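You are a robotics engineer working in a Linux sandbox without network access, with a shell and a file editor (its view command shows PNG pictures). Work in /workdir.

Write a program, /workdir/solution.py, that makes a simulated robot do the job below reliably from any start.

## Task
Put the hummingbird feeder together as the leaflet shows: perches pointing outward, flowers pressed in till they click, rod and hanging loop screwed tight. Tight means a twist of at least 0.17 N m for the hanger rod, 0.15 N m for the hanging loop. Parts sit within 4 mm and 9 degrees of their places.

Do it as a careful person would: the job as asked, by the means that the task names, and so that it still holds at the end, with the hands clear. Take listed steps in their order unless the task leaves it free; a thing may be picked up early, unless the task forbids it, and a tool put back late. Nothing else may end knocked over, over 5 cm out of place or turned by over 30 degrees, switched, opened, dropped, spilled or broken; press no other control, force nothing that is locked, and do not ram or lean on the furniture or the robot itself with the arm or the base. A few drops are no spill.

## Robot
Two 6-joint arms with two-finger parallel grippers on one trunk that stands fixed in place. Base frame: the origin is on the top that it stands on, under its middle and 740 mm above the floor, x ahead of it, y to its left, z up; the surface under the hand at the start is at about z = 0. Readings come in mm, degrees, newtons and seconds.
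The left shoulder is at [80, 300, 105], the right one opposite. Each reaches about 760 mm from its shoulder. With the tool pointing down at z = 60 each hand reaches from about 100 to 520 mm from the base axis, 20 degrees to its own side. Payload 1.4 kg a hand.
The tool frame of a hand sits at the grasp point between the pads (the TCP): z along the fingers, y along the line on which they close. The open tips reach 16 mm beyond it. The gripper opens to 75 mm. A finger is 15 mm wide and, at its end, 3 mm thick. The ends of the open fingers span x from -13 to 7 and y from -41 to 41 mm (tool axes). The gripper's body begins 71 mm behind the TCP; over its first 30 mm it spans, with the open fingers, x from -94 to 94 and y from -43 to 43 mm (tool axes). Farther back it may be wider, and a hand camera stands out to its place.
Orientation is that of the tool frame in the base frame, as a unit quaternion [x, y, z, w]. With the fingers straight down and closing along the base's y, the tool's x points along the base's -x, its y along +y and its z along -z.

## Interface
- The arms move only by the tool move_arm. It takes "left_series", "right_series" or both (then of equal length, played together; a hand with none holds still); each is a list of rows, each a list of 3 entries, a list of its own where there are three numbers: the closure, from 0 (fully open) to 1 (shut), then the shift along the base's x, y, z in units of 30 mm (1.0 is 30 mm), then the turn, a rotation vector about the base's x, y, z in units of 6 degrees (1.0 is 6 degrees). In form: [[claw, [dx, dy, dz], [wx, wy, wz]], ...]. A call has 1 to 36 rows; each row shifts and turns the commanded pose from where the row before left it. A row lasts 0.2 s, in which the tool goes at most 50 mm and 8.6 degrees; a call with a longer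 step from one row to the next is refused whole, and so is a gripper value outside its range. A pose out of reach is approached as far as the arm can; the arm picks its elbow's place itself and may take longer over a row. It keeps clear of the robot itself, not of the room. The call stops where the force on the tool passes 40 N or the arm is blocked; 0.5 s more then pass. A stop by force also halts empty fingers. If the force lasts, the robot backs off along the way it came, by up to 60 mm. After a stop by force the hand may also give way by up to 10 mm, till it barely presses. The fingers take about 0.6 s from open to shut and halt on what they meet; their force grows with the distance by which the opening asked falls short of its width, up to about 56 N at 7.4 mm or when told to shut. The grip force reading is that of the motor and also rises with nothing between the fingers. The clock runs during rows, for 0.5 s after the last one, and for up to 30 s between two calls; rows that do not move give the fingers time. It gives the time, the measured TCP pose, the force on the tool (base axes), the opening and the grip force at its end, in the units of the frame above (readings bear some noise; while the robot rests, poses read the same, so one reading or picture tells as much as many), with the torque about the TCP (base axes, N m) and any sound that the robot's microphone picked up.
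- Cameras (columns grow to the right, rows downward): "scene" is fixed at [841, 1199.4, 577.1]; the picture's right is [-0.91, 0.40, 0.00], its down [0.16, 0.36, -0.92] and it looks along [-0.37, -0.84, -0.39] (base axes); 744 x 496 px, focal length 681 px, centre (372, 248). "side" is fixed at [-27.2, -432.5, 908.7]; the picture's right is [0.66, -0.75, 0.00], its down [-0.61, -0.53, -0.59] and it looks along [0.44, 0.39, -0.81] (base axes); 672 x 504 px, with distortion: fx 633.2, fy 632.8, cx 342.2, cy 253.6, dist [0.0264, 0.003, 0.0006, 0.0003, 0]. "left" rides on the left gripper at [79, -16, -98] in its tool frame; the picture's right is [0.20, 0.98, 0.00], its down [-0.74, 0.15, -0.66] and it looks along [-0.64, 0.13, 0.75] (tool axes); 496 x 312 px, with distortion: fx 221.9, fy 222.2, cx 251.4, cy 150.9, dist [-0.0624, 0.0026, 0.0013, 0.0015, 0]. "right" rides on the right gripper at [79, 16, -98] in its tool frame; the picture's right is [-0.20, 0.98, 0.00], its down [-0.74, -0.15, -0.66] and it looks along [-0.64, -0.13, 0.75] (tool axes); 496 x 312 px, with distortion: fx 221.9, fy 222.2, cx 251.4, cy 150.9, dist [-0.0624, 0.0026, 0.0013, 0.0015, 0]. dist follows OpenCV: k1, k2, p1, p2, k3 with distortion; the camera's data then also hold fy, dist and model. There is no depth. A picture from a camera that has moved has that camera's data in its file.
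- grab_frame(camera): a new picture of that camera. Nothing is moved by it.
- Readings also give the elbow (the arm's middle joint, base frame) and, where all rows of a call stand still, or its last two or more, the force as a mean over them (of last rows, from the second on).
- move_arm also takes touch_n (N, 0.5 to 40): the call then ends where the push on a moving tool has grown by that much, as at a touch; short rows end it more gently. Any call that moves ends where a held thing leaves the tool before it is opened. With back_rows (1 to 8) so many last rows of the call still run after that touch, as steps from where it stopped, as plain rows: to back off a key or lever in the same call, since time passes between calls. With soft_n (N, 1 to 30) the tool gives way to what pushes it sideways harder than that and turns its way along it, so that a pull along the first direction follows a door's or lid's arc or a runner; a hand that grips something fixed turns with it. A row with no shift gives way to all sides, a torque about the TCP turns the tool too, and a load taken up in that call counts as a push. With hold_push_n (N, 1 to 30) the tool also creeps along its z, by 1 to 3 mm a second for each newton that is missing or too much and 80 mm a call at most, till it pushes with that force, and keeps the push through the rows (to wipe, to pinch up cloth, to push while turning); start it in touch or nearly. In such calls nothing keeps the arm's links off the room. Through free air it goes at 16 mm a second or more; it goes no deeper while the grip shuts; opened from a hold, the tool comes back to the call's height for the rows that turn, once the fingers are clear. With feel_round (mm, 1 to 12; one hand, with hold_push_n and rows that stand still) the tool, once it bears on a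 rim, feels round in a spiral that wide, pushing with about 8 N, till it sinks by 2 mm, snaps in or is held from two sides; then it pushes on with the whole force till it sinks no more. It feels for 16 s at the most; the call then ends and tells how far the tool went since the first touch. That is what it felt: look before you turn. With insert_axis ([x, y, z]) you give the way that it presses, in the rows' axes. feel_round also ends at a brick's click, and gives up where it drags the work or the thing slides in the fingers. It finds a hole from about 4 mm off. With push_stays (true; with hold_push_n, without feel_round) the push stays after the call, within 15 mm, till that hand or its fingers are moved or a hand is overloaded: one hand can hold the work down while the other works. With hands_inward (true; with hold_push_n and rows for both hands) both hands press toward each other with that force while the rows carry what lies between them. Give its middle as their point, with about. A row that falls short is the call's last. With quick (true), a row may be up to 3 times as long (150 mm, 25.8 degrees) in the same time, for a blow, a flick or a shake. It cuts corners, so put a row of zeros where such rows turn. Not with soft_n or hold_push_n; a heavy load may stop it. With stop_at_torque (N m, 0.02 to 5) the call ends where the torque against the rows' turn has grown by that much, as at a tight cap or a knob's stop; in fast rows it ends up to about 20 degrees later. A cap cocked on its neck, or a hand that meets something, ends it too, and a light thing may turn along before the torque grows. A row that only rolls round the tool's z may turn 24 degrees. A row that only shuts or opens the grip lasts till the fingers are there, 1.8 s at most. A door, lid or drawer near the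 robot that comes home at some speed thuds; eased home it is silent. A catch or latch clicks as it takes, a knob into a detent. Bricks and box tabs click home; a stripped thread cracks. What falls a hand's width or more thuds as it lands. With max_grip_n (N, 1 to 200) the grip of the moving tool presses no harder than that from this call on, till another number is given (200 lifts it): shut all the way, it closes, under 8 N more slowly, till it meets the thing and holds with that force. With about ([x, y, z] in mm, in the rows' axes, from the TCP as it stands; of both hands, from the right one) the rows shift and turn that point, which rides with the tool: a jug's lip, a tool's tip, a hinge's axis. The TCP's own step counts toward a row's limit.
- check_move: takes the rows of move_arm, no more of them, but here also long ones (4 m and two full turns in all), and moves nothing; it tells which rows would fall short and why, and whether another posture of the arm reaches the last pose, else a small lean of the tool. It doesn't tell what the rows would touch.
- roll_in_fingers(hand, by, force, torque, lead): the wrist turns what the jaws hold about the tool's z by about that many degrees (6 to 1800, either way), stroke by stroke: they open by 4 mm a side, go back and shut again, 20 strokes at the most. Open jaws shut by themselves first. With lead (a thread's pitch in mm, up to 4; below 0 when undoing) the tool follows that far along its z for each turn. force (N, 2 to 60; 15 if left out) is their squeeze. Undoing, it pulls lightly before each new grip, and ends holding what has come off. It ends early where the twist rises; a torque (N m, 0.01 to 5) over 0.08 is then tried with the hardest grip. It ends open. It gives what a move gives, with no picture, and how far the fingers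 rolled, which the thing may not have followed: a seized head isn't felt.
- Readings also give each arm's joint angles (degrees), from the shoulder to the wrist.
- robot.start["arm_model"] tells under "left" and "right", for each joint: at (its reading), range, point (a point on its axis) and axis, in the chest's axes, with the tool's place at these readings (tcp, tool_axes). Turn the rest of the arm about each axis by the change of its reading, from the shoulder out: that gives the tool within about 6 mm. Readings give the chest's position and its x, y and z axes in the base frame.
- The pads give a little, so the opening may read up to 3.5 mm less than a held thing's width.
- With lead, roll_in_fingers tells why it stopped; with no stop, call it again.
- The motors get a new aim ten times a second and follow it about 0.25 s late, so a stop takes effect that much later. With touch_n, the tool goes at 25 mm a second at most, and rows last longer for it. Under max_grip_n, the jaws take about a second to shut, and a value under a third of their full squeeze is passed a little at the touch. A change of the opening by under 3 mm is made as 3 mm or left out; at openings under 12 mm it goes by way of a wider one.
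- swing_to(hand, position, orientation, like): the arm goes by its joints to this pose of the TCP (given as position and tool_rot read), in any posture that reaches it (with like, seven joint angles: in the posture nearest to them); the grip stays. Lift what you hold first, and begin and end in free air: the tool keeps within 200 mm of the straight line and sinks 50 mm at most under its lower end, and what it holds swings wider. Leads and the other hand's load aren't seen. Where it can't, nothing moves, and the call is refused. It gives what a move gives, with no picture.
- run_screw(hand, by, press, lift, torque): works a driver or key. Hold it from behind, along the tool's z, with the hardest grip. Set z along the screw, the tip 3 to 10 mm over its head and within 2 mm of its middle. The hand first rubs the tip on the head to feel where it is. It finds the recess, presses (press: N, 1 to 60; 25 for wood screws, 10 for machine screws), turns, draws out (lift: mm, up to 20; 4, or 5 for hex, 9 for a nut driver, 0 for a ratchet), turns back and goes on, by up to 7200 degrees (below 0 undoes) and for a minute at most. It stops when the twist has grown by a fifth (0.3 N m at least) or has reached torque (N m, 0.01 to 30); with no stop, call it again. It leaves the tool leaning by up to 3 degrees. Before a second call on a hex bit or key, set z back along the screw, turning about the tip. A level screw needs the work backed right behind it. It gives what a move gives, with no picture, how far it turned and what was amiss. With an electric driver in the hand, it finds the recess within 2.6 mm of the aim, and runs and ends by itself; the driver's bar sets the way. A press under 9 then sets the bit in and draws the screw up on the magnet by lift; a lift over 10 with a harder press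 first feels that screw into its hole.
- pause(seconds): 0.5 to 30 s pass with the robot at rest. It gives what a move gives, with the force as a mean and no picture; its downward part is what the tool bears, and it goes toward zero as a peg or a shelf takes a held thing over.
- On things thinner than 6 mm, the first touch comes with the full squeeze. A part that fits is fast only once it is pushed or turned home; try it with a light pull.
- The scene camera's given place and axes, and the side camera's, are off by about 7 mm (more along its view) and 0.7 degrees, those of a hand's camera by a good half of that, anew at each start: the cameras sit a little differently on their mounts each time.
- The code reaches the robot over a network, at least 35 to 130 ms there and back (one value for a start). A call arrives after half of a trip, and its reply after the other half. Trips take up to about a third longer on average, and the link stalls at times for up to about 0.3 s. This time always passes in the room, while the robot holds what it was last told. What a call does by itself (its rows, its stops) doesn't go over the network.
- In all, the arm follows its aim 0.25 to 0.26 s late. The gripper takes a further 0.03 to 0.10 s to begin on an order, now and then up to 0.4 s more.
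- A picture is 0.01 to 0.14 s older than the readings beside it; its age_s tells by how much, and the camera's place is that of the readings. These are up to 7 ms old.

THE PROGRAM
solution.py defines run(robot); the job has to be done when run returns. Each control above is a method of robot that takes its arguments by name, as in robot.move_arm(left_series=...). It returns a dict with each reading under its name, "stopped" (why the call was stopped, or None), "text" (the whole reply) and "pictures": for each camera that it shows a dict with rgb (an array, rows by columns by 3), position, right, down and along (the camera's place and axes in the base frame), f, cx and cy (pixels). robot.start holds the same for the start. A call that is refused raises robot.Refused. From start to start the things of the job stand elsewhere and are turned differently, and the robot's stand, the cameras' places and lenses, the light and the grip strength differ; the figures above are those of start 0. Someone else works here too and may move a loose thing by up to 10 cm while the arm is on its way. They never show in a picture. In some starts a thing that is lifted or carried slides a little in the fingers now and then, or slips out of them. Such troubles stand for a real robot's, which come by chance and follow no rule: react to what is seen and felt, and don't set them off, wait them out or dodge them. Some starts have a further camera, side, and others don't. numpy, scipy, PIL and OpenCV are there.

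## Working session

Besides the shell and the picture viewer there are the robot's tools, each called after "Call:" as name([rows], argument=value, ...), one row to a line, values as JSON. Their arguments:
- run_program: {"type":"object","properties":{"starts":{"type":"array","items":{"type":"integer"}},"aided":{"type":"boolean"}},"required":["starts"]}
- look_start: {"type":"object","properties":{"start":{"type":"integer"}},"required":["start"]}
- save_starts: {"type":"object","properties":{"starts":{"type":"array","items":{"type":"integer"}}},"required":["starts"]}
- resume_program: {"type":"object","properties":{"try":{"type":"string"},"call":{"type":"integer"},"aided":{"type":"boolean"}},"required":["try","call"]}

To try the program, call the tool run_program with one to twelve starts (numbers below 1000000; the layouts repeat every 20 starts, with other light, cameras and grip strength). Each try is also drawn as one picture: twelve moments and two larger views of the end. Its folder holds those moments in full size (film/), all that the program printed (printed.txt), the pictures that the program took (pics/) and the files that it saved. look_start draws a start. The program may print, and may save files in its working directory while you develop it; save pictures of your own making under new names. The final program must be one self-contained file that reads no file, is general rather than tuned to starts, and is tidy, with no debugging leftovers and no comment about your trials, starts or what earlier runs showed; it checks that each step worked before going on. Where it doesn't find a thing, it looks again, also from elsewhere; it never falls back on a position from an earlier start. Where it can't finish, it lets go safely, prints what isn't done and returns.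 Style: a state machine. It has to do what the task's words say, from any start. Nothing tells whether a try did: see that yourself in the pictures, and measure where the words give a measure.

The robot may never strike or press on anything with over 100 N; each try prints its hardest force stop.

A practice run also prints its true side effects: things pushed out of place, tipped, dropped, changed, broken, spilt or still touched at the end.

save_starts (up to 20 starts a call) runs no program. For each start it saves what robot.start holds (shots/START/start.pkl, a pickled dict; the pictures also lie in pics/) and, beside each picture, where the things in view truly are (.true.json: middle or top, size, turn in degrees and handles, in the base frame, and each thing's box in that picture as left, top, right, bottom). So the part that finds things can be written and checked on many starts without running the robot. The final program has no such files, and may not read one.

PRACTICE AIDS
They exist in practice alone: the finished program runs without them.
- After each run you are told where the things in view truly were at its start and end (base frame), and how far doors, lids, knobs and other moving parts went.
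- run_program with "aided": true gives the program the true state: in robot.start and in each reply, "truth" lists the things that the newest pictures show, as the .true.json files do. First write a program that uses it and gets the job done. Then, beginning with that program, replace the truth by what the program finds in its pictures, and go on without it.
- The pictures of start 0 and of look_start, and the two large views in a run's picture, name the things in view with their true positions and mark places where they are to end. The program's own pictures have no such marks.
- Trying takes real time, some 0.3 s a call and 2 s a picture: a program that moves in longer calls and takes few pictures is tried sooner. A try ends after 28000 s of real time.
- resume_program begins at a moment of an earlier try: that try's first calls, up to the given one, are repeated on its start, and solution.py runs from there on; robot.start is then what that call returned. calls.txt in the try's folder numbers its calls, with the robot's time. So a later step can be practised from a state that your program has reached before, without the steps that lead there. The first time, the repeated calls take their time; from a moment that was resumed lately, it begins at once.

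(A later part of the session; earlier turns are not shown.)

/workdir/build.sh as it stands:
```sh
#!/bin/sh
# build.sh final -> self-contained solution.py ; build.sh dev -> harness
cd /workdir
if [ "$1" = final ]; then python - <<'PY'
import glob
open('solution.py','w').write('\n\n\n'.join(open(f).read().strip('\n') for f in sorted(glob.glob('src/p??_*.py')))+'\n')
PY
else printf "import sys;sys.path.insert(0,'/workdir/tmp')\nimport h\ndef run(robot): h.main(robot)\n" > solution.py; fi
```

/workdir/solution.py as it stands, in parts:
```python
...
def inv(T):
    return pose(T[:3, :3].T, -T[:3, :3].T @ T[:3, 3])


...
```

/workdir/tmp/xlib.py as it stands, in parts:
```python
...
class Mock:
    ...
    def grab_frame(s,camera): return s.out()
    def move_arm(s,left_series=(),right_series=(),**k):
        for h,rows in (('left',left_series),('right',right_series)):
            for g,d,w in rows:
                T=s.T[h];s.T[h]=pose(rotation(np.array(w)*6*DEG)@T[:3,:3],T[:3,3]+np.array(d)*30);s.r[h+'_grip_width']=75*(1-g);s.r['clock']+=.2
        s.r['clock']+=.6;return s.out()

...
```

View /workdir/runs/090_start409/film.png

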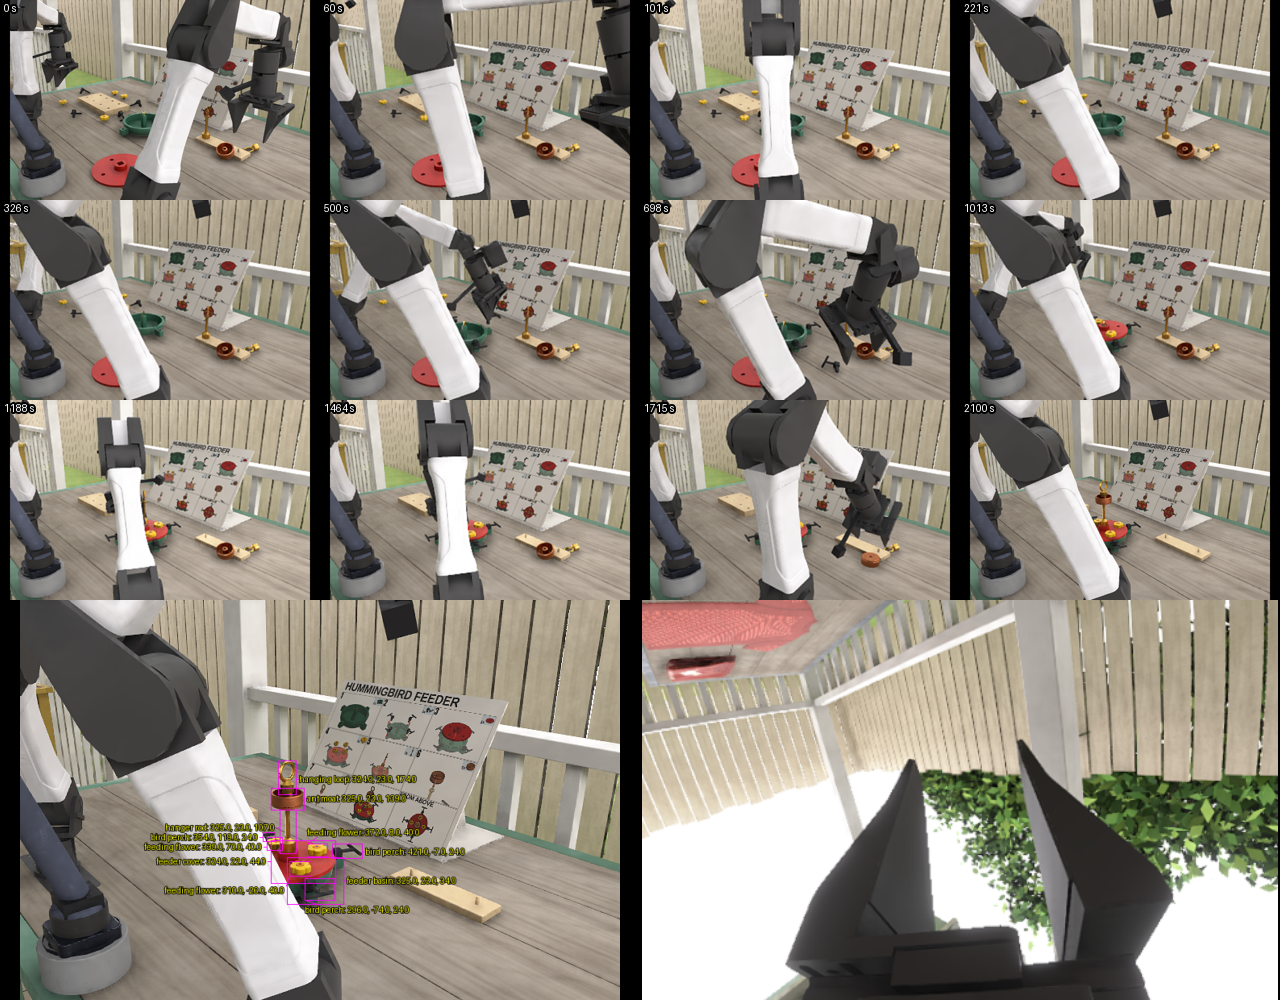

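Call:
run_program(starts=[410,411,412,413,414,415], aided=false)

```text
start 410: the program ran to its end; ended at 1725 s after 845 calls; force stops 0; side effects: none; picture: runs/091_start410/film.png
truly, at the start (base frame, mm): feeder basin middle [400.0, 0.0, 34.0], turned -90.0 degrees; feeder cover middle [266.0, -252.0, 10.0], turned -28.0 degrees; bird perch middle [424.0, 482.0, 6.0], turned -80.0 degrees; bird perch middle [298.0, 140.0, 6.0], turned -153.0 degrees; bird perch middle [148.0, 24.0, 6.0], turned 132.0 degrees; bird perch middle [235.0, -107.0, 6.0], turned 165.0 degrees; ant moat middle [540.0, -313.0, 10.0], turned -147.0 degrees; feeding flower middle [435.0, 421.0, 10.0], turned 77.0 degrees; feeding flower middle [477.0, 146.0, 11.0], turned 59.0 degrees; feeding flower middle [500.0, 214.0, 11.0], turned 106.0 degrees; feeding flower middle [527.0, 53.0, 11.0], turned 16.0 degrees; hanger rod middle [470.0, -210.0, 66.0], turned -90.0 degrees; hanging loop middle [421.0, -408.0, 8.0], turned 174.0 degrees; leaflet middle [672.0, -31.0, 133.0], turned -90.0 degrees
truly, at the end (base frame, mm): feeder basin middle [268.0, 9.0, 34.0], turned -60.0 degrees; feeder cover middle [268.0, 9.0, 44.0], turned 30.0 degrees; bird perch middle [318.0, -78.0, 24.0], turned -60.0 degrees; bird perch middle [355.0, 58.0, 24.0], turned 30.0 degrees; bird perch middle [181.0, -40.0, 24.0], turned -150.0 degrees; bird perch middle [218.0, 96.0, 24.0], turned 120.0 degrees; ant moat middle [269.0, 8.0, 139.0], turned -116.0 degrees; feeding flower middle [225.0, -16.0, 40.0], turned -4.0 degrees; feeding flower middle [243.0, 52.0, 40.0], turned 56.0 degrees; feeding flower middle [311.0, 34.0, 40.0], turned 99.0 degrees; feeding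 flower middle [293.0, -34.0, 40.0], turned -37.0 degrees; hanger rod middle [268.0, 9.0, 107.0], turned -71.0 degrees; hanging loop middle [268.0, 8.0, 174.0], turned -71.0 degrees
perch 1 is on
perch 2 is on
perch 3 is on
perch 4 is on
cover 1 is on
flower 1 is on
flower 2 is on
flower 3 is on
flower 4 is on
rod 1 is on
rod is tight, at about 0.36 N m
moat 1 is on
loop 1 is on
loop is tight, at about 0.45 N m
the feeder is together

start 411: the program ran to its end; ended at 2003 s after 949 calls; force stops 0; side effects: none; picture: runs/091_start411/film.png
truly, at the start (base frame, mm): feeder basin middle [291.0, -22.0, 34.0], turned 92.0 degrees; feeder cover middle [244.0, -241.0, 10.0], turned -83.0 degrees; bird perch middle [442.0, 220.0, 6.0], turned -63.0 degrees; bird perch middle [162.0, 115.0, 6.0], turned -81.0 degrees; bird perch middle [527.0, 326.0, 6.0], turned 79.0 degrees; bird perch middle [160.0, 299.0, 6.0], turned 98.0 degrees; ant moat middle [393.0, -447.0, 10.0], turned 80.0 degrees; feeding flower middle [363.0, 419.0, 11.0], turned -165.0 degrees; feeding flower middle [383.0, 374.0, 10.0], turned 164.0 degrees; feeding flower middle [264.0, 338.0, 10.0], turned 81.0 degrees; feeding flower middle [240.0, 153.0, 11.0], turned 47.0 degrees; hanger rod middle [420.0, -260.0, 66.0], turned -90.0 degrees; hanging loop middle [449.0, -321.0, 14.0], turned -33.0 degrees; leaflet middle [588.0, 52.0, 133.0], turned -88.0 degrees
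truly, at the end (base frame, mm): feeder basin middle [290.0, -23.0, 34.0], turned 91.0 degrees; feeder cover middle [290.0, -23.0, 44.0], turned -88.0 degrees; bird perch middle [390.0, -21.0, 24.0], turned 1.0 degrees; bird perch middle [292.0, -123.0, 24.0], turned -89.0 degrees; bird perch middle [288.0, 77.0, 24.0], turned 91.0 degrees; bird perch middle [190.0, -25.0, 24.0], turned -179.0 degrees; ant moat middle [290.0, -23.0, 139.0], turned 131.0 degrees; feeding flower middle [240.0, -25.0, 40.0], turned 158.0 degrees; feeding flower middle [340.0, -21.0, 40.0], turned 72.0 degrees; feeding flower middle [292.0, -73.0, 40.0], turned -90.0 degrees; feeding flower middle [288.0, 27.0, 40.0], turned 42.0 degrees; hanger rod middle [290.0, -23.0, 107.0], turned -88.0 degrees; hanging loop middle [290.0, -24.0, 174.0], turned -47.0 degrees
perch 1 is on
perch 2 is on
approach: the perch is not as it was seen
lay_down: no free way for the left arm
perch 3 is on
grasp: the perch is not as it was seen
approach: the perch is not as it was seen
perch 4 is on
cover 1 is on
flower 1 is on
flower 2 is on
flower 3 is on
flower 4 is on
rod 1 is on
rod is tight, at about 0.47 N m
moat 1 is on
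enter: the loop is not seen well in the fingers
push_home: the loop did not go home
loop 1 is on
loop is tight, at about 0.42 N m
the feeder is together

start 412: the program ran to its end; ended at 1589 s after 756 calls; force stops 0; side effects: none; picture: runs/091_start412/film.png
truly, at the start (base frame, mm): feeder basin middle [349.0, 189.0, 34.0], turned 115.0 degrees; feeder cover middle [164.0, -61.0, 10.0], turned -148.0 degrees; bird perch middle [247.0, 454.0, 12.0], turned -40.0 degrees; bird perch middle [283.0, 629.0, 6.0], turned 46.0 degrees; bird perch middle [287.0, 359.0, 15.0], turned 0.0 degrees; bird perch middle [156.0, 195.0, 6.0], turned 165.0 degrees; ant moat middle [500.0, -134.0, 10.0], turned 101.0 degrees; feeding flower middle [206.0, 360.0, 11.0], turned -70.0 degrees; feeding flower middle [467.0, 387.0, 11.0], turned 121.0 degrees; feeding flower middle [455.0, 546.0, 11.0], turned 113.0 degrees; feeding flower middle [408.0, 390.0, 11.0], turned -66.0 degrees; hanger rod middle [420.0, -60.0, 66.0], turned -90.0 degrees; hanging loop middle [407.0, -150.0, 19.0], turned -34.0 degrees; leaflet middle [620.0, 158.0, 133.0], turned -87.0 degrees
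truly, at the end (base frame, mm): feeder basin middle [301.0, 50.0, 34.0], turned 84.0 degrees; feeder cover middle [302.0, 50.0, 44.0], turned -96.0 degrees; bird perch middle [312.0, 150.0, 24.0], turned 84.0 degrees; bird perch middle [291.0, -50.0, 24.0], turned -96.0 degrees; bird perch middle [401.0, 40.0, 24.0], turned -6.0 degrees; bird perch middle [202.0, 61.0, 24.0], turned 174.0 degrees; ant moat middle [301.0, 50.0, 139.0], turned 119.0 degrees; feeding flower middle [307.0, 100.0, 40.0], turned -94.0 degrees; feeding flower middle [252.0, 56.0, 40.0], turned 109.0 degrees; feeding flower middle [352.0, 45.0, 40.0], turned 108.0 degrees; feeding flower middle [297.0, 1.0, 40.0], turned -48.0 degrees; hanger rod middle [301.0, 50.0, 107.0], turned -86.0 degrees; hanging loop middle [302.0, 51.0, 174.0], turned 46.0 degrees
perch 1 is on
perch 2 is on
perch 3 is on
perch 4 is on
cover 1 is on
flower 1 is on
flower 2 is on
flower 3 is on
flower 4 is on
rod 1 is on
rod is tight, at about 0.40 N m
moat 1 is on
loop 1 is on
tighten: the right arm was stopped: stopped in row 5 (right hand): the arm was blocked; the commanded pose is now the measured one
loop is tight, at about 0.43 N m
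the feeder is together

start 413: the program ran to its end; ended at 1981 s after 941 calls; force stops 0; side effects: none; picture: runs/091_start413/film.png
truly, at the start (base frame, mm): feeder basin middle [355.0, -206.0, 34.0], turned -101.0 degrees; feeder cover middle [197.0, -427.0, 10.0], turned 100.0 degrees; bird perch middle [532.0, 156.0, 6.0], turned 4.0 degrees; bird perch middle [527.0, 30.0, 6.0], turned -54.0 degrees; bird perch middle [271.0, 34.0, 6.0], turned -21.0 degrees; bird perch middle [262.0, 134.0, 6.0], turned -54.0 degrees; ant moat middle [450.0, -551.0, 22.0], turned 25.0 degrees; feeding flower middle [347.0, -44.0, 11.0], turned 148.0 degrees; feeding flower middle [429.0, -58.0, 11.0], turned 8.0 degrees; feeding flower middle [388.0, 265.0, 11.0], turned -63.0 degrees; feeding flower middle [396.0, 232.0, 10.0], turned 6.0 degrees; hanger rod middle [470.0, -410.0, 66.0], turned -90.0 degrees; hanging loop middle [550.0, -475.0, 8.0], turned -171.0 degrees
truly, at the end (base frame, mm): feeder basin middle [169.0, -34.0, 34.0], turned -146.0 degrees; feeder cover middle [170.0, -34.0, 44.0], turned 32.0 degrees; bird perch middle [86.0, -90.0, 24.0], turned -146.0 degrees; bird perch middle [114.0, 49.0, 24.0], turned 124.0 degrees; bird perch middle [252.0, 21.0, 24.0], turned 34.0 degrees; bird perch middle [226.0, -117.0, 24.0], turned -56.0 degrees; ant moat middle [169.0, -35.0, 139.0], turned 11.0 degrees; feeding flower middle [128.0, -61.0, 40.0], turned 87.0 degrees; feeding flower middle [197.0, -77.0, 40.0], turned -56.0 degrees; feeding flower middle [212.0, -8.0, 40.0], turned -130.0 degrees; feeding flower middle [143.0, 8.0, 40.0], turned 15.0 degrees; hanger rod middle [169.0, -34.0, 107.0], turned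 -108.0 degrees; hanging loop middle [169.0, -34.0, 174.0], turned 104.0 degrees
perch 1 is on
perch 2 is on
perch 3 is on
perch 4 is on
cover 1 is on
flower 1 is on
flower 2 is on
flower 3 is on
flower 4 is on
rod 1 is on
rod is tight, at about 0.40 N m
moat 1 is on
grasp: the right arm was stopped: stopped in row 6 (right hand): the held thing left the tool; the commanded pose is now the measured one
loop 1 is on
tighten: the right arm was stopped: stopped in row 5 (right hand): the held thing left the tool; the commanded pose is now the measured one
take_thread: the feeder is not where it was
loop is tight, at about 0.44 N m
the feeder is together

start 414: the program ran to its end; ended at 1630 s after 759 calls; force stops 0; side effects: none; picture: runs/091_start414/film.png
truly, at the start (base frame, mm): feeder basin middle [413.0, 6.0, 34.0], turned 6.0 degrees; feeder cover middle [260.0, -279.0, 10.0], turned -33.0 degrees; bird perch middle [556.0, 315.0, 6.0], turned -152.0 degrees; bird perch middle [581.0, 441.0, 6.0], turned -107.0 degrees; bird perch middle [281.0, 146.0, 6.0], turned -85.0 degrees; bird perch middle [266.0, -53.0, 6.0], turned 75.0 degrees; ant moat middle [506.0, -355.0, 10.0], turned -163.0 degrees; feeding flower middle [498.0, 278.0, 11.0], turned 167.0 degrees; feeding flower middle [293.0, 242.0, 11.0], turned 116.0 degrees; feeding flower middle [432.0, 465.0, 11.0], turned -155.0 degrees; feeding flower middle [339.0, 187.0, 11.0], turned 17.0 degrees; hanger rod middle [470.0, -160.0, 66.0], turned -90.0 degrees; hanging loop middle [430.0, -293.0, 7.0], turned -9.0 degrees; leaflet middle [639.0, -13.0, 133.0], turned -92.0 degrees
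truly, at the end (base frame, mm): feeder basin middle [214.0, 44.0, 34.0], turned -12.0 degrees; feeder cover middle [213.0, 43.0, 44.0], turned -13.0 degrees; bird perch middle [116.0, 65.0, 24.0], turned 168.0 degrees; bird perch middle [311.0, 21.0, 24.0], turned -14.0 degrees; bird perch middle [192.0, -54.0, 24.0], turned -103.0 degrees; bird perch middle [236.0, 141.0, 24.0], turned 77.0 degrees; ant moat middle [213.0, 44.0, 139.0], turned -114.0 degrees; feeding flower middle [262.0, 32.0, 40.0], turned 161.0 degrees; feeding flower middle [225.0, 92.0, 40.0], turned 114.0 degrees; feeding flower middle [202.0, -5.0, 40.0], turned 129.0 degrees; feeding flower middle [165.0, 55.0, 40.0], turned 17.0 degrees; hanger rod middle [214.0, 44.0, 107.0], turned -80.0 degrees; hanging loop middle [213.0, 44.0, 174.0], turned 120.0 degrees
perch 1 is on
perch 2 is on
perch 3 is on
perch 4 is on
cover 1 is on
flower 1 is on
flower 2 is on
flower 3 is on
grasp: the flower is not as it was seen
flower 4 is on
rod 1 is on
rod is tight, at about 0.44 N m
moat 1 is on
loop 1 is on
loop is tight, at about 0.43 N m
the feeder is together

start 415: the program ran to its end; ended at 1865 s after 860 calls; force stops 0; side effects: none; picture: runs/091_start415/film.png
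truly, at the start (base frame, mm): feeder basin middle [369.0, -38.0, 34.0], turned -84.0 degrees; feeder cover middle [220.0, -280.0, 10.0], turned -99.0 degrees; bird perch middle [475.0, 265.0, 6.0], turned 86.0 degrees; bird perch middle [289.0, 104.0, 6.0], turned -6.0 degrees; bird perch middle [129.0, 188.0, 6.0], turned -42.0 degrees; bird perch middle [203.0, 347.0, 6.0], turned 71.0 degrees; ant moat middle [209.0, -116.0, 10.0], turned -155.0 degrees; feeding flower middle [255.0, 404.0, 11.0], turned 63.0 degrees; feeding flower middle [204.0, 169.0, 11.0], turned 7.0 degrees; feeding flower middle [189.0, -36.0, 11.0], turned -101.0 degrees; feeding flower middle [383.0, 101.0, 11.0], turned 88.0 degrees; hanger rod middle [420.0, -260.0, 66.0], turned -90.0 degrees; hanging loop middle [472.0, -438.0, 8.0], turned 128.0 degrees; leaflet middle [590.0, -29.0, 133.0], turned -91.0 degrees
truly, at the end (base frame, mm): feeder basin middle [305.0, -29.0, 34.0], turned -120.0 degrees; feeder cover middle [304.0, -29.0, 44.0], turned -30.0 degrees; bird perch middle [254.0, -116.0, 24.0], turned -120.0 degrees; bird perch middle [355.0, 57.0, 24.0], turned 60.0 degrees; bird perch middle [218.0, 21.0, 24.0], turned 150.0 degrees; bird perch middle [391.0, -80.0, 24.0], turned -30.0 degrees; ant moat middle [305.0, -30.0, 139.0], turned -116.0 degrees; feeding flower middle [261.0, -4.0, 40.0], turned -87.0 degrees; feeding flower middle [329.0, 14.0, 40.0], turned 1.0 degrees; feeding flower middle [279.0, -73.0, 40.0], turned -101.0 degrees; feeding flower middle [347.0, -54.0, 40.0], turned 86.0 degrees; hanger rod middle [305.0, -29.0, 107.0], turned -97.0 degrees; hanging loop middle [305.0, -30.0, 174.0], turned -63.0 degrees
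perch 1 is on
perch 2 is on
perch 3 is on
perch 4 is on
grasp: the right arm was stopped: stopped in row 10 (right hand): the held thing left the tool; the commanded pose is now the measured one
cover 1 is on
flower 1 is on
flower 2 is on
flower 3 is on
flower 4 is on
rod 1 is on
rod is tight, at about 0.45 N m
moat 1 is on
lay_down: the right arm was stopped: stopped in row 5 (right hand): the held thing left the tool; the commanded pose is now the measured one
loop 1 is on
loop is tight, at about 0.41 N m
the feeder is together
```

```bash
cd /workdir && cmp solution.py tmp/solution_090.py && echo same; ls runs/091_start412 | head; tail -40 runs/091_start412/calls.txt | cut -c1-330
```

```text
same
calls.txt
film
film.png
pics
printed.txt
solution.py
717 1517.1 s move_arm
718 1518.2 s move_arm
719 1519.8 s move_arm
720 1521.3 s move_arm
721 1522.7 s move_arm
722 1524.6 s move_arm
723 1526.2 s move_arm
724 1527.8 s move_arm
725 1529.3 s move_arm
726 1531.4 s move_arm
727 1532.9 s move_arm
728 1534.7 s move_arm
729 1536.0 s move_arm
730 1539.2 s move_arm
731 1540.0 s swing_to
732 1541.3 s move_arm
733 1544.3 s move_arm
734 1544.4 s grab_frame
735 1546.8 s move_arm
736 1547.8 s move_arm
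737 1549.0 s move_arm
738 1550.5 s move_arm
739 1552.1 s move_arm
740 1553.2 s move_arm
741 1554.6 s move_arm
742 1555.9 s move_arm
743 1557.3 s move_arm
744 1558.6 s move_arm
745 1560.0 s move_arm
746 1561.5 s move_arm
747 1563.1 s move_arm
748 1564.5 s move_arm
749 1570.7 s move_arm
750 1575.3 s move_arm
751 1575.3 s grab_frame
752 1578.9 s move_arm
753 1579.0 s grab_frame
754 1583.5 s move_arm
755 1583.6 s grab_frame
756 1589.3 s move_arm
```

```bash
cd /workdir && grep -n "def take_thread" src/p90*.py && sed -n "$(grep -n 'def take_thread' src/p90*.py | cut -d: -f1),\$p" src/p90*.py
```

```text
549:    def take_thread(self):
    def take_thread(self):
        """Brings an open hand round the part, where it has a long stroke before it."""
        world, thread, facing = self.world, self.step.thread, self.facing()
        strokes = plan_strokes(world, self.hub(), thread)
        if not strokes:
            raise Trouble(f"no hand can turn the {self.step.kind.name}")
        self.stroke = max(strokes, key=lambda stroke: min(stroke.room(facing if self.home else None), 170 * DEG)
                          + stroke.tool[2, 2] * -0.8 + 0.2 * (stroke.arm is self.move.arm))
        arm, start = self.stroke.arm, self.stroke.start(facing)
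        world.park(world.other(arm))
        arm.grip(thread.opening)
        self.sight_feeder(self.look_from(arm, [self.stroke.at(self.hub(), start)[0] @ shift(z=-35)]))
        arm.line(self.stroke.at(self.hub(), start)[0], 5)
        return self.tighten if self.home else self.screw

    def swing(self, to, down=0.0, step=7.5, **how):
        """Leads the hand round the feeder's axis to a heading."""
        stroke = self.stroke
        headings = np.linspace(stroke.now(), to, int(abs(to - stroke.now()) / (step * DEG)) + 2)[1:]
        stroke.arm.follow(stroke.arm.reach(stroke.at(self.hub() - down * UP, headings)), **how)

    def run_up(self):
        """Leads the open hand back and a little forward again, so that the joints' friction won't pass for torque. Gives its heading."""
        start = min(self.stroke.start(self.facing()), self.stroke.first - 6 * DEG)
        self.swing(start + 6 * DEG, still=0)
        self.swing(start)
        return start

    def twist(self, to, limit, **how):
        """Turns the part in the fingers; tells whether its torque reached a limit."""
        try:
            self.swing(to, free=False, stop_at_torque=limit, **how)
        except Trouble as trouble:
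            if "torque" not in str(trouble):
                raise
            return True
        return False

    def grip_thread(self, squeeze):
        self.stroke.arm.grip(0, squeeze)
        if self.stroke.arm.width < self.step.thread.width - 3.5:
            raise Trouble(f"the fingers missed the {self.step.kind.name}")

    def note_turn(self, facing):
        """Books where the part that is being screwed on has got to."""
        step = self.step
        sunk = step.thread.travel if self.home else min(self.turned, step.thread.travel)
        self.feeder.attach(self.feeder.parts(step.kind)[0], pose(rz(facing - heading(self.feeder.T[:3, 0])), step.seats[0][:3, 3] - sunk * UP))

    def screw(self):
        """One stroke. A stall shows that the thread is home if it comes when it is due, or again and again."""
        kind, thread, stroke, arm = self.step.kind, self.step.thread, self.stroke, self.stroke.arm
        self.grip_thread(thread.squeeze)
        start = stroke.now()
        stalled = arm.width > thread.width + 4 or self.twist(stroke.last, 0.12, down=0.4)
        self.turned, self.stalls = self.turned + (start - stroke.now()) / (2 * np.pi), (self.stalls + 1) * stalled
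        self.home = stalled and (self.turned > thread.turns or self.stalls > 2)
        self.note_turn(stroke.now())
        if self.turned > 2 * thread.travel + 4:
            raise Trouble(f"the {kind.name} does not come home")
        arm.grip(thread.opening)
        if not stalled:
            self.swing(stroke.start(self.facing()))
        elif not self.home:
            self.run_up()
        view = self.world.look(arm)
        self.feeder.sight([view], doubt=1.5)
        if self.home and kind is LOOP:
            loop = self.feeder.parts(LOOP)[0]
            fits = [fit([view], LOOP.mesh, loop.T @ pose(rz(turn * DEG)), spread(1, (1, 1, 15)), reach=4) for turn in (0, 20, 40)]
            self.note_turn(heading(max(fits, key=lambda found: found.score).T[:3, 0]))
            if stroke.room(self.facing()) < 45 * DEG:
                self.back_off(arm)
                return self.take_thread
        return self.tighten if self.home else self.screw

    def tighten(self):
        """Presses the feeder down so that it stays, and draws the thread up bit by bit till the twist is ample or the pads slip."""
        thread, stroke, arm = self.step.thread, self.stroke, self.stroke.arm
        thing, start = self.feeder.parts(self.step.kind)[0], self.run_up()
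        self.grip_thread(200)
        arm.press(thread.press)
        twist = 0.0
        for to in np.arange(start, max(start - thread.draw * DEG, stroke.last), -6 * DEG)[1:]:
            if twist < AMPLE:
                twist = max(twist, AMPLE if self.twist(to, AMPLE, step=2, still=0) else arm.felt[5] - IDLE_TWIST)
        arm.press(0)
        self.home = twist > 0.1
        self.turned, self.draws = self.turned + (start - stroke.now()) / (2 * np.pi), self.draws + self.home
        self.note_turn(stroke.now())
        arm.grip(thread.opening)
        self.back_off(arm)
        if twist > TIGHT or (self.draws > 3 and twist > BARELY_TIGHT):
            print(f"{thing.kind.name} is tight, at about {twist:.2f} N m")
            thing.tight, self.home, self.setbacks = True, False, 0
        elif self.draws > 5:
            raise Trouble(f"the {thing.kind.name} does not get tight")
        return self.decide

    def inspect(self):
        """A last look at the perches, which a hand might have brushed out of their places."""
        views = self.close_looks(apply(self.feeder.T, (0, 0, 50)), 3, None, 280, 360)
        self.feeder.sight(views)
        for thing in self.feeder.parts(PERCH):
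            self.confirm(thing, views)
        self.inspected = True
        return self.decide

    # ------------------------------------------------------------ when something has gone wrong
    def back_off(self, arm):
        """Takes a hand away from whatever it is close to."""
        if self.world.clearance(arm, arm.q[None], arm.balls(), other=False)[0] < 12:
            arm.follow(self.world.way_out(arm, arm.width, 50)[1])

    def recover(self):
        """Stops pushing, notes what has been dropped, and brings the hands into free air."""
        self.watched = False
        for arm in self.arms:
            if arm.load and arm.width < self.move.grip.width / 2:
                if self.move.mounts and self.seat is not None and norm((arm.pose - self.goal())[:2, 3]) < 70:
                    self.feeder.attach(arm.load, inv(self.feeder.T) @ self.goal())
                self.lose(arm.load, arm.pose[:3, 3])
                arm.load = None
            with contextlib.suppress(Trouble):
                arm.press(-BASIN_WEIGHT * (arm.load is not None and arm.load.kind is BASIN))
            with contextlib.suppress(Trouble):
                if not arm.load and arm.closure == 1:
                    arm.grip(min(arm.width + SLACK, WIDEST))
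                self.back_off(arm)
            arm.resync()
        return self.decide

    def stand_down(self):
        """Lets go safely, takes the hands clear and tells what is not done."""
        for action in [self.lay_down] * any(arm.load for arm in self.arms) + [self.recover] * bool(self.setbacks) + [
                lambda arm=arm: self.world.park(arm) for arm in self.arms]:
            try:
                action()
            except (Trouble, self.robot.Refused) as trouble:
                print(f"standing down: {trouble}")
        if self.lost:
            self.world.things.remove(self.lost)
        left = [step.kind.name for step in (self.feeder.steps_left() if self.feeder else STEPS)] + ["a flower has not clicked"] * self.mute
        print("not done: " + ", ".join(left) if left else "the feeder is together")


def run(robot):
    Job(robot).run()
```

View /workdir/runs/091_start413/film.png

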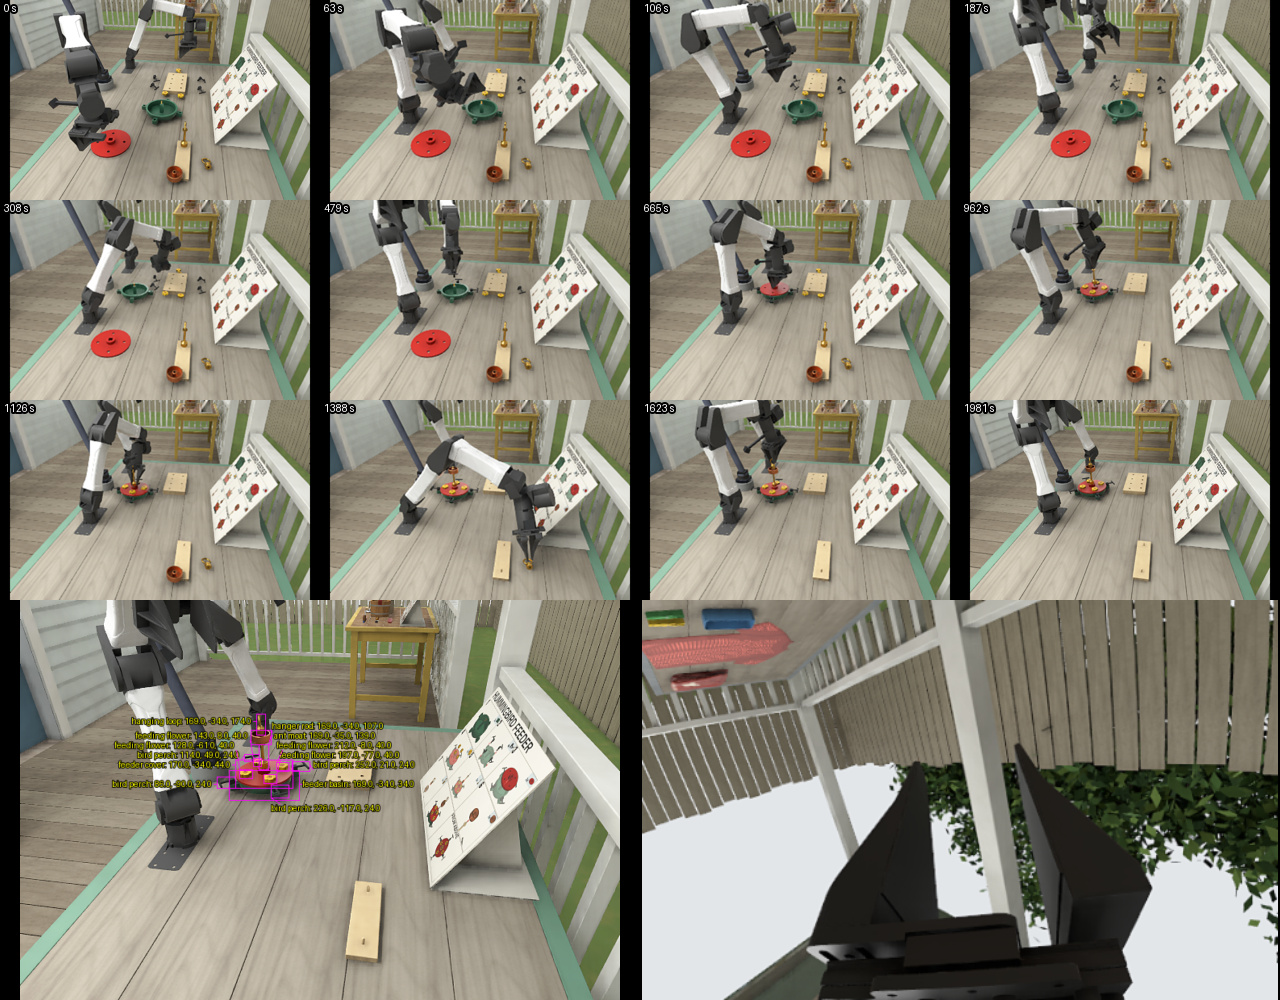

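```bash
cd /workdir && tail -34 runs/091_start413/calls.txt; grep -n -E "^(AMPLE|TIGHT|BARELY_TIGHT|IDLE_TWIST)|AMPLE," src/*.py | head; grep -n "Thread(" src/*.py; sed -n "$(grep -n '    def press' src/p40*.py | cut -d: -f1),+22p" src/p40*.py;  sed -n "$(grep -n '    def take' src/p40*.py | head -1 | cut -d: -f1),+22p" src/p40*.py; grep -n "felt" src/p40*.py
```

```text
908 1908.2 s swing_to
909 1909.7 s move_arm
910 1914.8 s move_arm
911 1915.0 s grab_frame
912 1916.8 s move_arm
913 1918.4 s move_arm
914 1921.9 s move_arm
915 1922.1 s grab_frame
916 1930.0 s move_arm
917 1931.0 s move_arm
918 1931.2 s grab_frame
919 1934.3 s move_arm
920 1934.4 s grab_frame
921 1937.0 s move_arm
922 1944.9 s move_arm
923 1946.0 s move_arm
924 1946.1 s grab_frame
925 1948.9 s move_arm
926 1949.7 s move_arm
927 1951.0 s move_arm
928 1952.4 s move_arm
929 1954.0 s move_arm
930 1955.3 s move_arm
931 1956.7 s move_arm
932 1958.3 s move_arm
933 1960.0 s move_arm
934 1961.4 s move_arm
935 1968.6 s move_arm
936 1968.8 s grab_frame
937 1973.1 s move_arm
938 1973.2 s grab_frame
939 1974.7 s move_arm
940 1974.8 s grab_frame
941 1980.5 s move_arm
src/p90_job.py:5:AMPLE, TIGHT, BARELY_TIGHT = 0.4, 0.27, 0.19   # N m: the twist aimed at; what will do; what will do if the pads keep slipping
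src/p90_job.py:6:IDLE_TWIST = 0.06                              # what the motors' friction adds to the reading
src/p90_job.py:634:                twist = max(twist, AMPLE if self.twist(to, AMPLE, step=2, still=0) else arm.felt[5] - IDLE_TWIST)
src/p75_feeder.py:13:ROD_THREAD = Thread(height=66.5, depth=9, width=24.2, opening=40, squeeze=40, leans=(17, 22, 30, 40),
src/p75_feeder.py:15:LOOP_THREAD = Thread(height=196, depth=3, width=5.1, opening=46, squeeze=10, leans=(17, 22, 30, 40, 50, -20, -30, -40, -50),
    def press(self, force, rows=3):
        """Pushes straight down where the tool stands."""
        self.follow(np.tile(self.q, (rows, 1)), np.r_[0, 0, -force, 0, 0, 0], free=False)

    def stir(self, radius, depth):
        """Aims deeper and leads the tool round in a small spiral, so that what it holds finds its hole."""
        T, share = self.pose, np.arange(1, 25) / 24
        offsets = radius * np.sin(np.pi * share)[:, None] ** 0.5 * np.c_[np.cos(6 * np.pi * share), np.sin(6 * np.pi * share), 0 * share]
        self.follow(self.reach(np.array([moved(T, offset - depth * UP) for offset in offsets])), free=False)

    def grip(self, width, squeeze=200):
        """Opens or shuts the fingers. If the call ends early because the hand or the thing in it shifts, the order is repeated."""
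        self.closure, self.squeeze = float(np.clip(1 - width / WIDEST, 0, 1)), squeeze
        try:
            self.send(self.aim[None], 2)
        except Trouble as trouble:
            if "left the tool" not in str(trouble) and "out of reach" not in str(trouble):
                raise
            self.send(self.aim[None], 2)

    def picture(self):
        reply = self.robot.grab_frame(camera=self.name)
        self.listen(reply)
    def take(self, reply):
        key = self.name + "_"
        self.read = inverse(self.side, pose(Rotation.from_quat(reply[key + "tool_rot"]).as_matrix(), reply[key + "position"]))
        self.felt = np.r_[reply.get(key + "mean force", reply[key + "wrist_force"]), reply[key + "ft_torque"]]
        self.width, self.posture = reply[key + "grip_width"], list(reply[key + "joint angles"])
        self.listen(reply)

    def listen(self, reply):
        heard = str(reply.get("heard", ""))
        self.clicks += heard.count("snap") - heard.count("pop")

    def torques(self, q, wrench):
        return jacobian(self.side, q).T @ (wrench * [1e-3, 1e-3, 1e-3, 1, 1, 1]) if wrench.any() else np.zeros(6)

    @property
    def bent(self):
        """The joint angles as read, with the bending and slack that the motors don't see."""
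        load = weight_torques(self.side, self.read) - self.torques(self.read, self.push)
        return self.read + GIVE * load - PLAY * self.direction

    @property
    def q(self):
        return self.bent + self.offsets
58:        self.felt = np.r_[reply.get(key + "mean force", reply[key + "wrist_force"]), reply[key + "ft_torque"]]
```

```bash
cd /workdir && cat > tmp/x_undo.py <<'EOF'
# practice probe: the hand still grips the loop after its last draw; turn it back and log the twist
import numpy as np
from scipy.spatial.transform import Rotation
def run(robot):
    r = robot.start
    hand = min(('left', 'right'), key=lambda h: r[h + '_grip_width'])
    R0 = Rotation.from_quat(r[hand + '_tool_rot'])
    def truth():
        p = robot.grab_frame(camera='scene')
        t = p.get('truth', [])
        print('   truth:', [x for x in t if any(k in str(x) for k in ('loop', 'rod', 'basin'))])
    def show(r, cmd):
        d = (Rotation.from_quat(r[hand + '_tool_rot']) * R0.inv()).as_rotvec(degrees=True)
        print(f"cmd {cmd:4d} turned {d[2]:6.1f} Mz {r[hand + '_ft_torque'][2]:6.2f} F {np.round(r[hand + '_wrist_force'], 1)} width {r[hand + '_grip_width']} stop {r.get('stopped')}")
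    print(hand, r[hand + '_position'])
    show(r, 0)
    truth()
    for k in range(1, 19):
        r = robot.move_arm(**{hand + '_series': [[1, [0, 0, 0], [0, 0, 1 / 3]]] * 2})
        show(r, 4 * k)
        if k % 6 == 0:
            truth()
EOF
cp tmp/x_undo.py solution.py
```

```text
(no output)
```

Call:
resume_program(try="091_start412", call=745, aided=true)

```text
start 412: the program ran to its end; ended at 1578 s after 22 calls; force stops 0; side effects: hb loop is still touched; picture: runs/092_start412/film.png
truly, at the start (base frame, mm): feeder basin middle [349.0, 189.0, 34.0], turned 115.0 degrees; feeder cover middle [164.0, -61.0, 10.0], turned -148.0 degrees; bird perch middle [247.0, 454.0, 12.0], turned -40.0 degrees; bird perch middle [283.0, 629.0, 6.0], turned 46.0 degrees; bird perch middle [287.0, 359.0, 15.0], turned 0.0 degrees; bird perch middle [156.0, 195.0, 6.0], turned 165.0 degrees; ant moat middle [500.0, -134.0, 10.0], turned 101.0 degrees; feeding flower middle [206.0, 360.0, 11.0], turned -70.0 degrees; feeding flower middle [467.0, 387.0, 11.0], turned 121.0 degrees; feeding flower middle [455.0, 546.0, 11.0], turned 113.0 degrees; feeding flower middle [408.0, 390.0, 11.0], turned -66.0 degrees; hanger rod middle [420.0, -60.0, 66.0], turned -90.0 degrees; hanging loop middle [407.0, -150.0, 19.0], turned -34.0 degrees; leaflet middle [620.0, 158.0, 133.0], turned -87.0 degrees
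truly, at the end (base frame, mm): feeder basin middle [301.0, 50.0, 34.0], turned 84.0 degrees; feeder cover middle [302.0, 50.0, 44.0], turned -96.0 degrees; bird perch middle [312.0, 150.0, 24.0], turned 84.0 degrees; bird perch middle [291.0, -50.0, 24.0], turned -96.0 degrees; bird perch middle [401.0, 40.0, 24.0], turned -6.0 degrees; bird perch middle [202.0, 61.0, 24.0], turned 174.0 degrees; ant moat middle [301.0, 50.0, 139.0], turned 123.0 degrees; feeding flower middle [307.0, 100.0, 40.0], turned -94.0 degrees; feeding flower middle [252.0, 56.0, 40.0], turned 109.0 degrees; feeding flower middle [351.0, 45.0, 40.0], turned 108.0 degrees; feeding flower middle [297.0, 1.0, 40.0], turned -47.0 degrees; hanger rod middle [301.0, 50.0, 107.0], turned -84.0 degrees; hanging loop middle [301.0, 51.0, 174.0], turned 116.0 degrees; leaflet middle [620.0, 158.0, 133.0], turned -87.0 degrees
turned    2.1 Mz  -0.39 F [ 0.3  0.2 12. ] width 4.4 stop None
cmd   12 turned    5.9 Mz  -0.36 F [-1.3 -2.4 11.4] width 4.7 stop None
cmd   16 turned    9.6 Mz  -0.31 F [-1.  -1.2 12.4] width 4.7 stop None
cmd   20 turned   13.5 Mz  -0.27 F [-0.2 -1.  12.6] width 4.7 stop None
cmd   24 turned   17.5 Mz  -0.24 F [-0.1 -0.3 13.4] width 4.7 stop None
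   truth: [{'name': 'feeder basin', 'centre': [301.0, 50.0, 34.0], 'size': [190.0, 190.0, 68.0], 'yaw': 84.0, 'tilt': 0, 'foot_top_z': [0.0, 68.0]}, {'name': 'hanger rod', 'centre': [301.0, 50.0, 107.0], 'size': [24.0, 24.0, 107.0], 'yaw': -85.0, 'tilt': 0, 'foot_top_z': [54.0, 161.0]}, {'name': 'hanging loop', 'centre': [302.0, 51.0, 174.0], 'size': [34.0, 20.0, 51.0], 'yaw': 67.0, 'tilt': 0, 'foot_top_z': [149.0, 199.0]}]
cmd   28 turned   21.9 Mz  -0.17 F [-0.4 -0.2 14.5] width 4.7 stop None
cmd   32 turned   26.2 Mz  -0.18 F [-0.2 -1.  12.6] width 4.9 stop None
cmd   36 turned   29.7 Mz  -0.15 F [-0.4 -1.8 13.6] width 4.9 stop None
cmd   40 turned   34.0 Mz  -0.13 F [ 0.5 -2.5 13. ] width 5.2 stop None
cmd   44 turned   37.6 Mz  -0.12 F [-0.2 -0.3 13.3] width 5.2 stop None
cmd   48 turned   41.7 Mz  -0.09 F [-0.4 -1.7 12.4] width 5.2 stop None
   truth: [{'name': 'feeder basin', 'centre': [301.0, 50.0, 34.0], 'size': [190.0, 190.0, 68.0], 'yaw': 84.0, 'tilt': 0, 'foot_top_z': [0.0, 68.0]}, {'name': 'hanger rod', 'centre': [301.0, 50.0, 107.0], 'size': [24.0, 24.0, 107.0], 'yaw': -84.0, 'tilt': 0, 'foot_top_z': [54.0, 161.0]}, {'name': 'hanging loop', 'centre': [301.0, 51.0, 174.0], 'size': [34.0, 20.0, 51.0], 'yaw': 91.0, 'tilt': 0, 'foot_top_z': [149.0, 199.0]}]
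cmd   52 turned   45.9 Mz  -0.09 F [-0.4 -2.3 13.3] width 5.5 stop None
cmd   56 turned   49.4 Mz  -0.10 F [-0.3 -1.5 12.8] width 5.5 stop None
cmd   60 turned   53.2 Mz  -0.07 F [-0.8 -1.1 14.1] width 5.5 stop None
cmd   64 turned   57.1 Mz  -0.07 F [ 0.2 -2.  14.4] width 5.7 stop None
cmd   68 turned   61.1 Mz  -0.04 F [ 0.5 -1.7 13.7] width 5.7 stop None
cmd   72 turned   65.0 Mz  -0.09 F [-0.7 -1.4 13.8] width 5.7 stop None
   truth: [{'name': 'feeder basin', 'centre': [301.0, 50.0, 34.0], 'size': [190.0, 190.0, 68.0], 'yaw': 84.0, 'tilt': 0, 'foot_top_z': [0.0, 68.0]}, {'name': 'hanger rod', 'centre': [301.0, 50.0, 107.0], 'size': [24.0, 24.0, 107.0], 'yaw': -84.0, 'tilt': 0, 'foot_top_z': [54.0, 161.0]}, {'name': 'hanging loop', 'centre': [301.0, 51.0, 174.0], 'size': [34.0, 20.0, 51.0], 'yaw': 116.0, 'tilt': 0, 'foot_top_z': [149.0, 199.0]}]
```

Call:
resume_program(try="091_start413", call=931, aided=true)

```text
start 413: the program ran to its end; ended at 1976 s after 22 calls; force stops 0; side effects: hb loop is still touched; picture: runs/093_start413/film.png
truly, at the start (base frame, mm): feeder basin middle [355.0, -206.0, 34.0], turned -101.0 degrees; feeder cover middle [197.0, -427.0, 10.0], turned 100.0 degrees; bird perch middle [532.0, 156.0, 6.0], turned 4.0 degrees; bird perch middle [527.0, 30.0, 6.0], turned -54.0 degrees; bird perch middle [271.0, 34.0, 6.0], turned -21.0 degrees; bird perch middle [262.0, 134.0, 6.0], turned -54.0 degrees; ant moat middle [450.0, -551.0, 22.0], turned 25.0 degrees; feeding flower middle [347.0, -44.0, 11.0], turned 148.0 degrees; feeding flower middle [429.0, -58.0, 11.0], turned 8.0 degrees; feeding flower middle [388.0, 265.0, 11.0], turned -63.0 degrees; feeding flower middle [396.0, 232.0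, 10.0], turned 6.0 degrees; hanger rod middle [470.0, -410.0, 66.0], turned -90.0 degrees; hanging loop middle [550.0, -475.0, 8.0], turned -171.0 degrees
truly, at the end (base frame, mm): feeder basin middle [169.0, -34.0, 34.0], turned -146.0 degrees; feeder cover middle [170.0, -34.0, 44.0], turned 33.0 degrees; bird perch middle [86.0, -90.0, 24.0], turned -146.0 degrees; bird perch middle [113.0, 49.0, 24.0], turned 124.0 degrees; bird perch middle [252.0, 22.0, 24.0], turned 34.0 degrees; bird perch middle [226.0, -117.0, 24.0], turned -56.0 degrees; ant moat middle [169.0, -35.0, 139.0], turned 14.0 degrees; feeding flower middle [127.0, -61.0, 40.0], turned 87.0 degrees; feeding flower middle [197.0, -76.0, 40.0], turned -56.0 degrees; feeding flower middle [212.0, -7.0, 40.0], turned -129.0 degrees; feeding flower middle [143.0, 8.0, 40.0], turned 15.0 degrees; hanger rod middle [169.0, -34.0, 107.0], turned -106.0 degrees; hanging loop middle [169.0, -34.0, 174.0], turned 154.0 degrees
.32 F [-0.4 -1.8 12.6] width 4.7 stop None
cmd   12 turned    6.4 Mz  -0.31 F [-0.1 -2.  12.9] width 4.7 stop None
cmd   16 turned   10.3 Mz  -0.26 F [ 0.  -2.  13.9] width 4.9 stop None
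cmd   20 turned   14.5 Mz  -0.19 F [ 0.4 -0.3 14.5] width 4.9 stop None
cmd   24 turned   18.5 Mz  -0.18 F [ 0.7 -1.1 14.9] width 4.9 stop None
   truth: [{'name': 'feeder basin', 'centre': [169.0, -34.0, 34.0], 'size': [190.0, 190.0, 68.0], 'yaw': -146.0, 'tilt': 0, 'foot_top_z': [0.0, 68.0]}, {'name': 'hanger rod', 'centre': [169.0, -34.0, 107.0], 'size': [24.0, 24.0, 107.0], 'yaw': -106.0, 'tilt': 0, 'foot_top_z': [54.0, 161.0]}, {'name': 'hanging loop', 'centre': [169.0, -34.0, 174.0], 'size': [34.0, 20.0, 51.0], 'yaw': 127.0, 'tilt': 0, 'foot_top_z': [149.0, 199.0]}]
cmd   28 turned   22.5 Mz  -0.09 F [ 1.4 -0.2 16.4] width 4.9 stop None
cmd   32 turned   26.6 Mz  -0.07 F [ 0.7 -0.1 17.2] width 4.9 stop None
cmd   36 turned   30.1 Mz  -0.07 F [ 1.1 -1.7 17.6] width 4.9 stop None
cmd   40 turned   31.9 Mz  -0.05 F [ 2.3 -0.2 18.5] width 4.9 stop None
cmd   44 turned   33.9 Mz  -0.10 F [ 2.8 -0.8 20.5] width 5.2 stop None
cmd   48 turned   35.6 Mz  -0.02 F [ 4.  -1.5 20.4] width 5.2 stop None
   truth: [{'name': 'feeder basin', 'centre': [169.0, -34.0, 34.0], 'size': [190.0, 190.0, 68.0], 'yaw': -146.0, 'tilt': 0, 'foot_top_z': [0.0, 68.0]}, {'name': 'hanger rod', 'centre': [169.0, -34.0, 107.0], 'size': [24.0, 24.0, 107.0], 'yaw': -106.0, 'tilt': 0, 'foot_top_z': [54.0, 161.0]}, {'name': 'hanging loop', 'centre': [169.0, -34.0, 174.0], 'size': [34.0, 20.0, 51.0], 'yaw': 143.0, 'tilt': 0, 'foot_top_z': [149.0, 199.0]}]
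cmd   52 turned   37.4 Mz  -0.05 F [ 2.6 -1.3 21.3] width 5.2 stop None
cmd   56 turned   39.3 Mz  -0.05 F [ 2.6 -1.3 21.9] width 5.2 stop None
cmd   60 turned   41.1 Mz  -0.07 F [ 3.6 -1.1 21.9] width 5.2 stop None
cmd   64 turned   43.3 Mz  -0.06 F [ 1.  -1.6 22.2] width 5.2 stop None
cmd   68 turned   45.1 Mz  -0.04 F [ 2.6 -2.4 22.9] width 5.2 stop None
cmd   72 turned   47.0 Mz  -0.05 F [ 2.  -1.  22.3] width 5.2 stop None
   truth: [{'name': 'feeder basin', 'centre': [169.0, -34.0, 34.0], 'size': [190.0, 190.0, 68.0], 'yaw': -146.0, 'tilt': 0, 'foot_top_z': [0.0, 68.0]}, {'name': 'hanger rod', 'centre': [169.0, -34.0, 107.0], 'size': [24.0, 24.0, 107.0], 'yaw': -106.0, 'tilt': 0, 'foot_top_z': [54.0, 161.0]}, {'name': 'hanging loop', 'centre': [169.0, -34.0, 174.0], 'size': [34.0, 20.0, 51.0], 'yaw': 154.0, 'tilt': 0, 'foot_top_z': [149.0, 199.0]}]
```

```bash
cd /workdir && ./build.sh final && cmp solution.py tmp/solution_090.py && cmp solution.py runs/091_start410/solution.py && cmp solution.py runs/090_start404/solution.py && echo "identical to the tried file"; head -30 solution.py; grep -n -E "^(import|from) " solution.py; grep -n -i -E "truth|aided|debug|pickle|open\(|\.save|imwrite|trial|earlier run" solution.py; grep -n "print(" solution.py
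```

```text
identical to the tried file
"""Assembles the hummingbird feeder with two soft arms and their hand cameras."""
import contextlib
import copy
import itertools

import cv2
import numpy as np
from scipy.optimize import least_squares
from scipy.spatial import cKDTree
from scipy.spatial.transform import Rotation

cv2.setNumThreads(1)

# ---------------------------------------------------------------- rigid motions
DEG = np.pi / 180
Y_AXIS, UP = np.eye(3)[1:]
DOWNWARD = np.diag([-1.0, 1.0, -1.0])


def rx(a):
    c, s = np.cos(a), np.sin(a)
    return np.array([[1, 0, 0], [0, c, -s], [0, s, c]])


def ry(a):
    c, s = np.cos(a), np.sin(a)
    return np.array([[c, 0, s], [0, 1, 0], [-s, 0, c]])


def rz(a):
2:import contextlib
3:import copy
4:import itertools
6:import cv2
7:import numpy as np
8:from scipy.optimize import least_squares
9:from scipy.spatial import cKDTree
10:from scipy.spatial.transform import Rotation
2056:                print(f"{state.__name__}: {trouble}")
2561:        print(f"{thing.kind.name} {len(self.feeder.parts(thing.kind))} is on")
2667:            print(f"{thing.kind.name} is tight, at about {twist:.2f} N m")
2713:                print(f"standing down: {trouble}")
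2717:        print("not done: " + ", ".join(left) if left else "the feeder is together")
```

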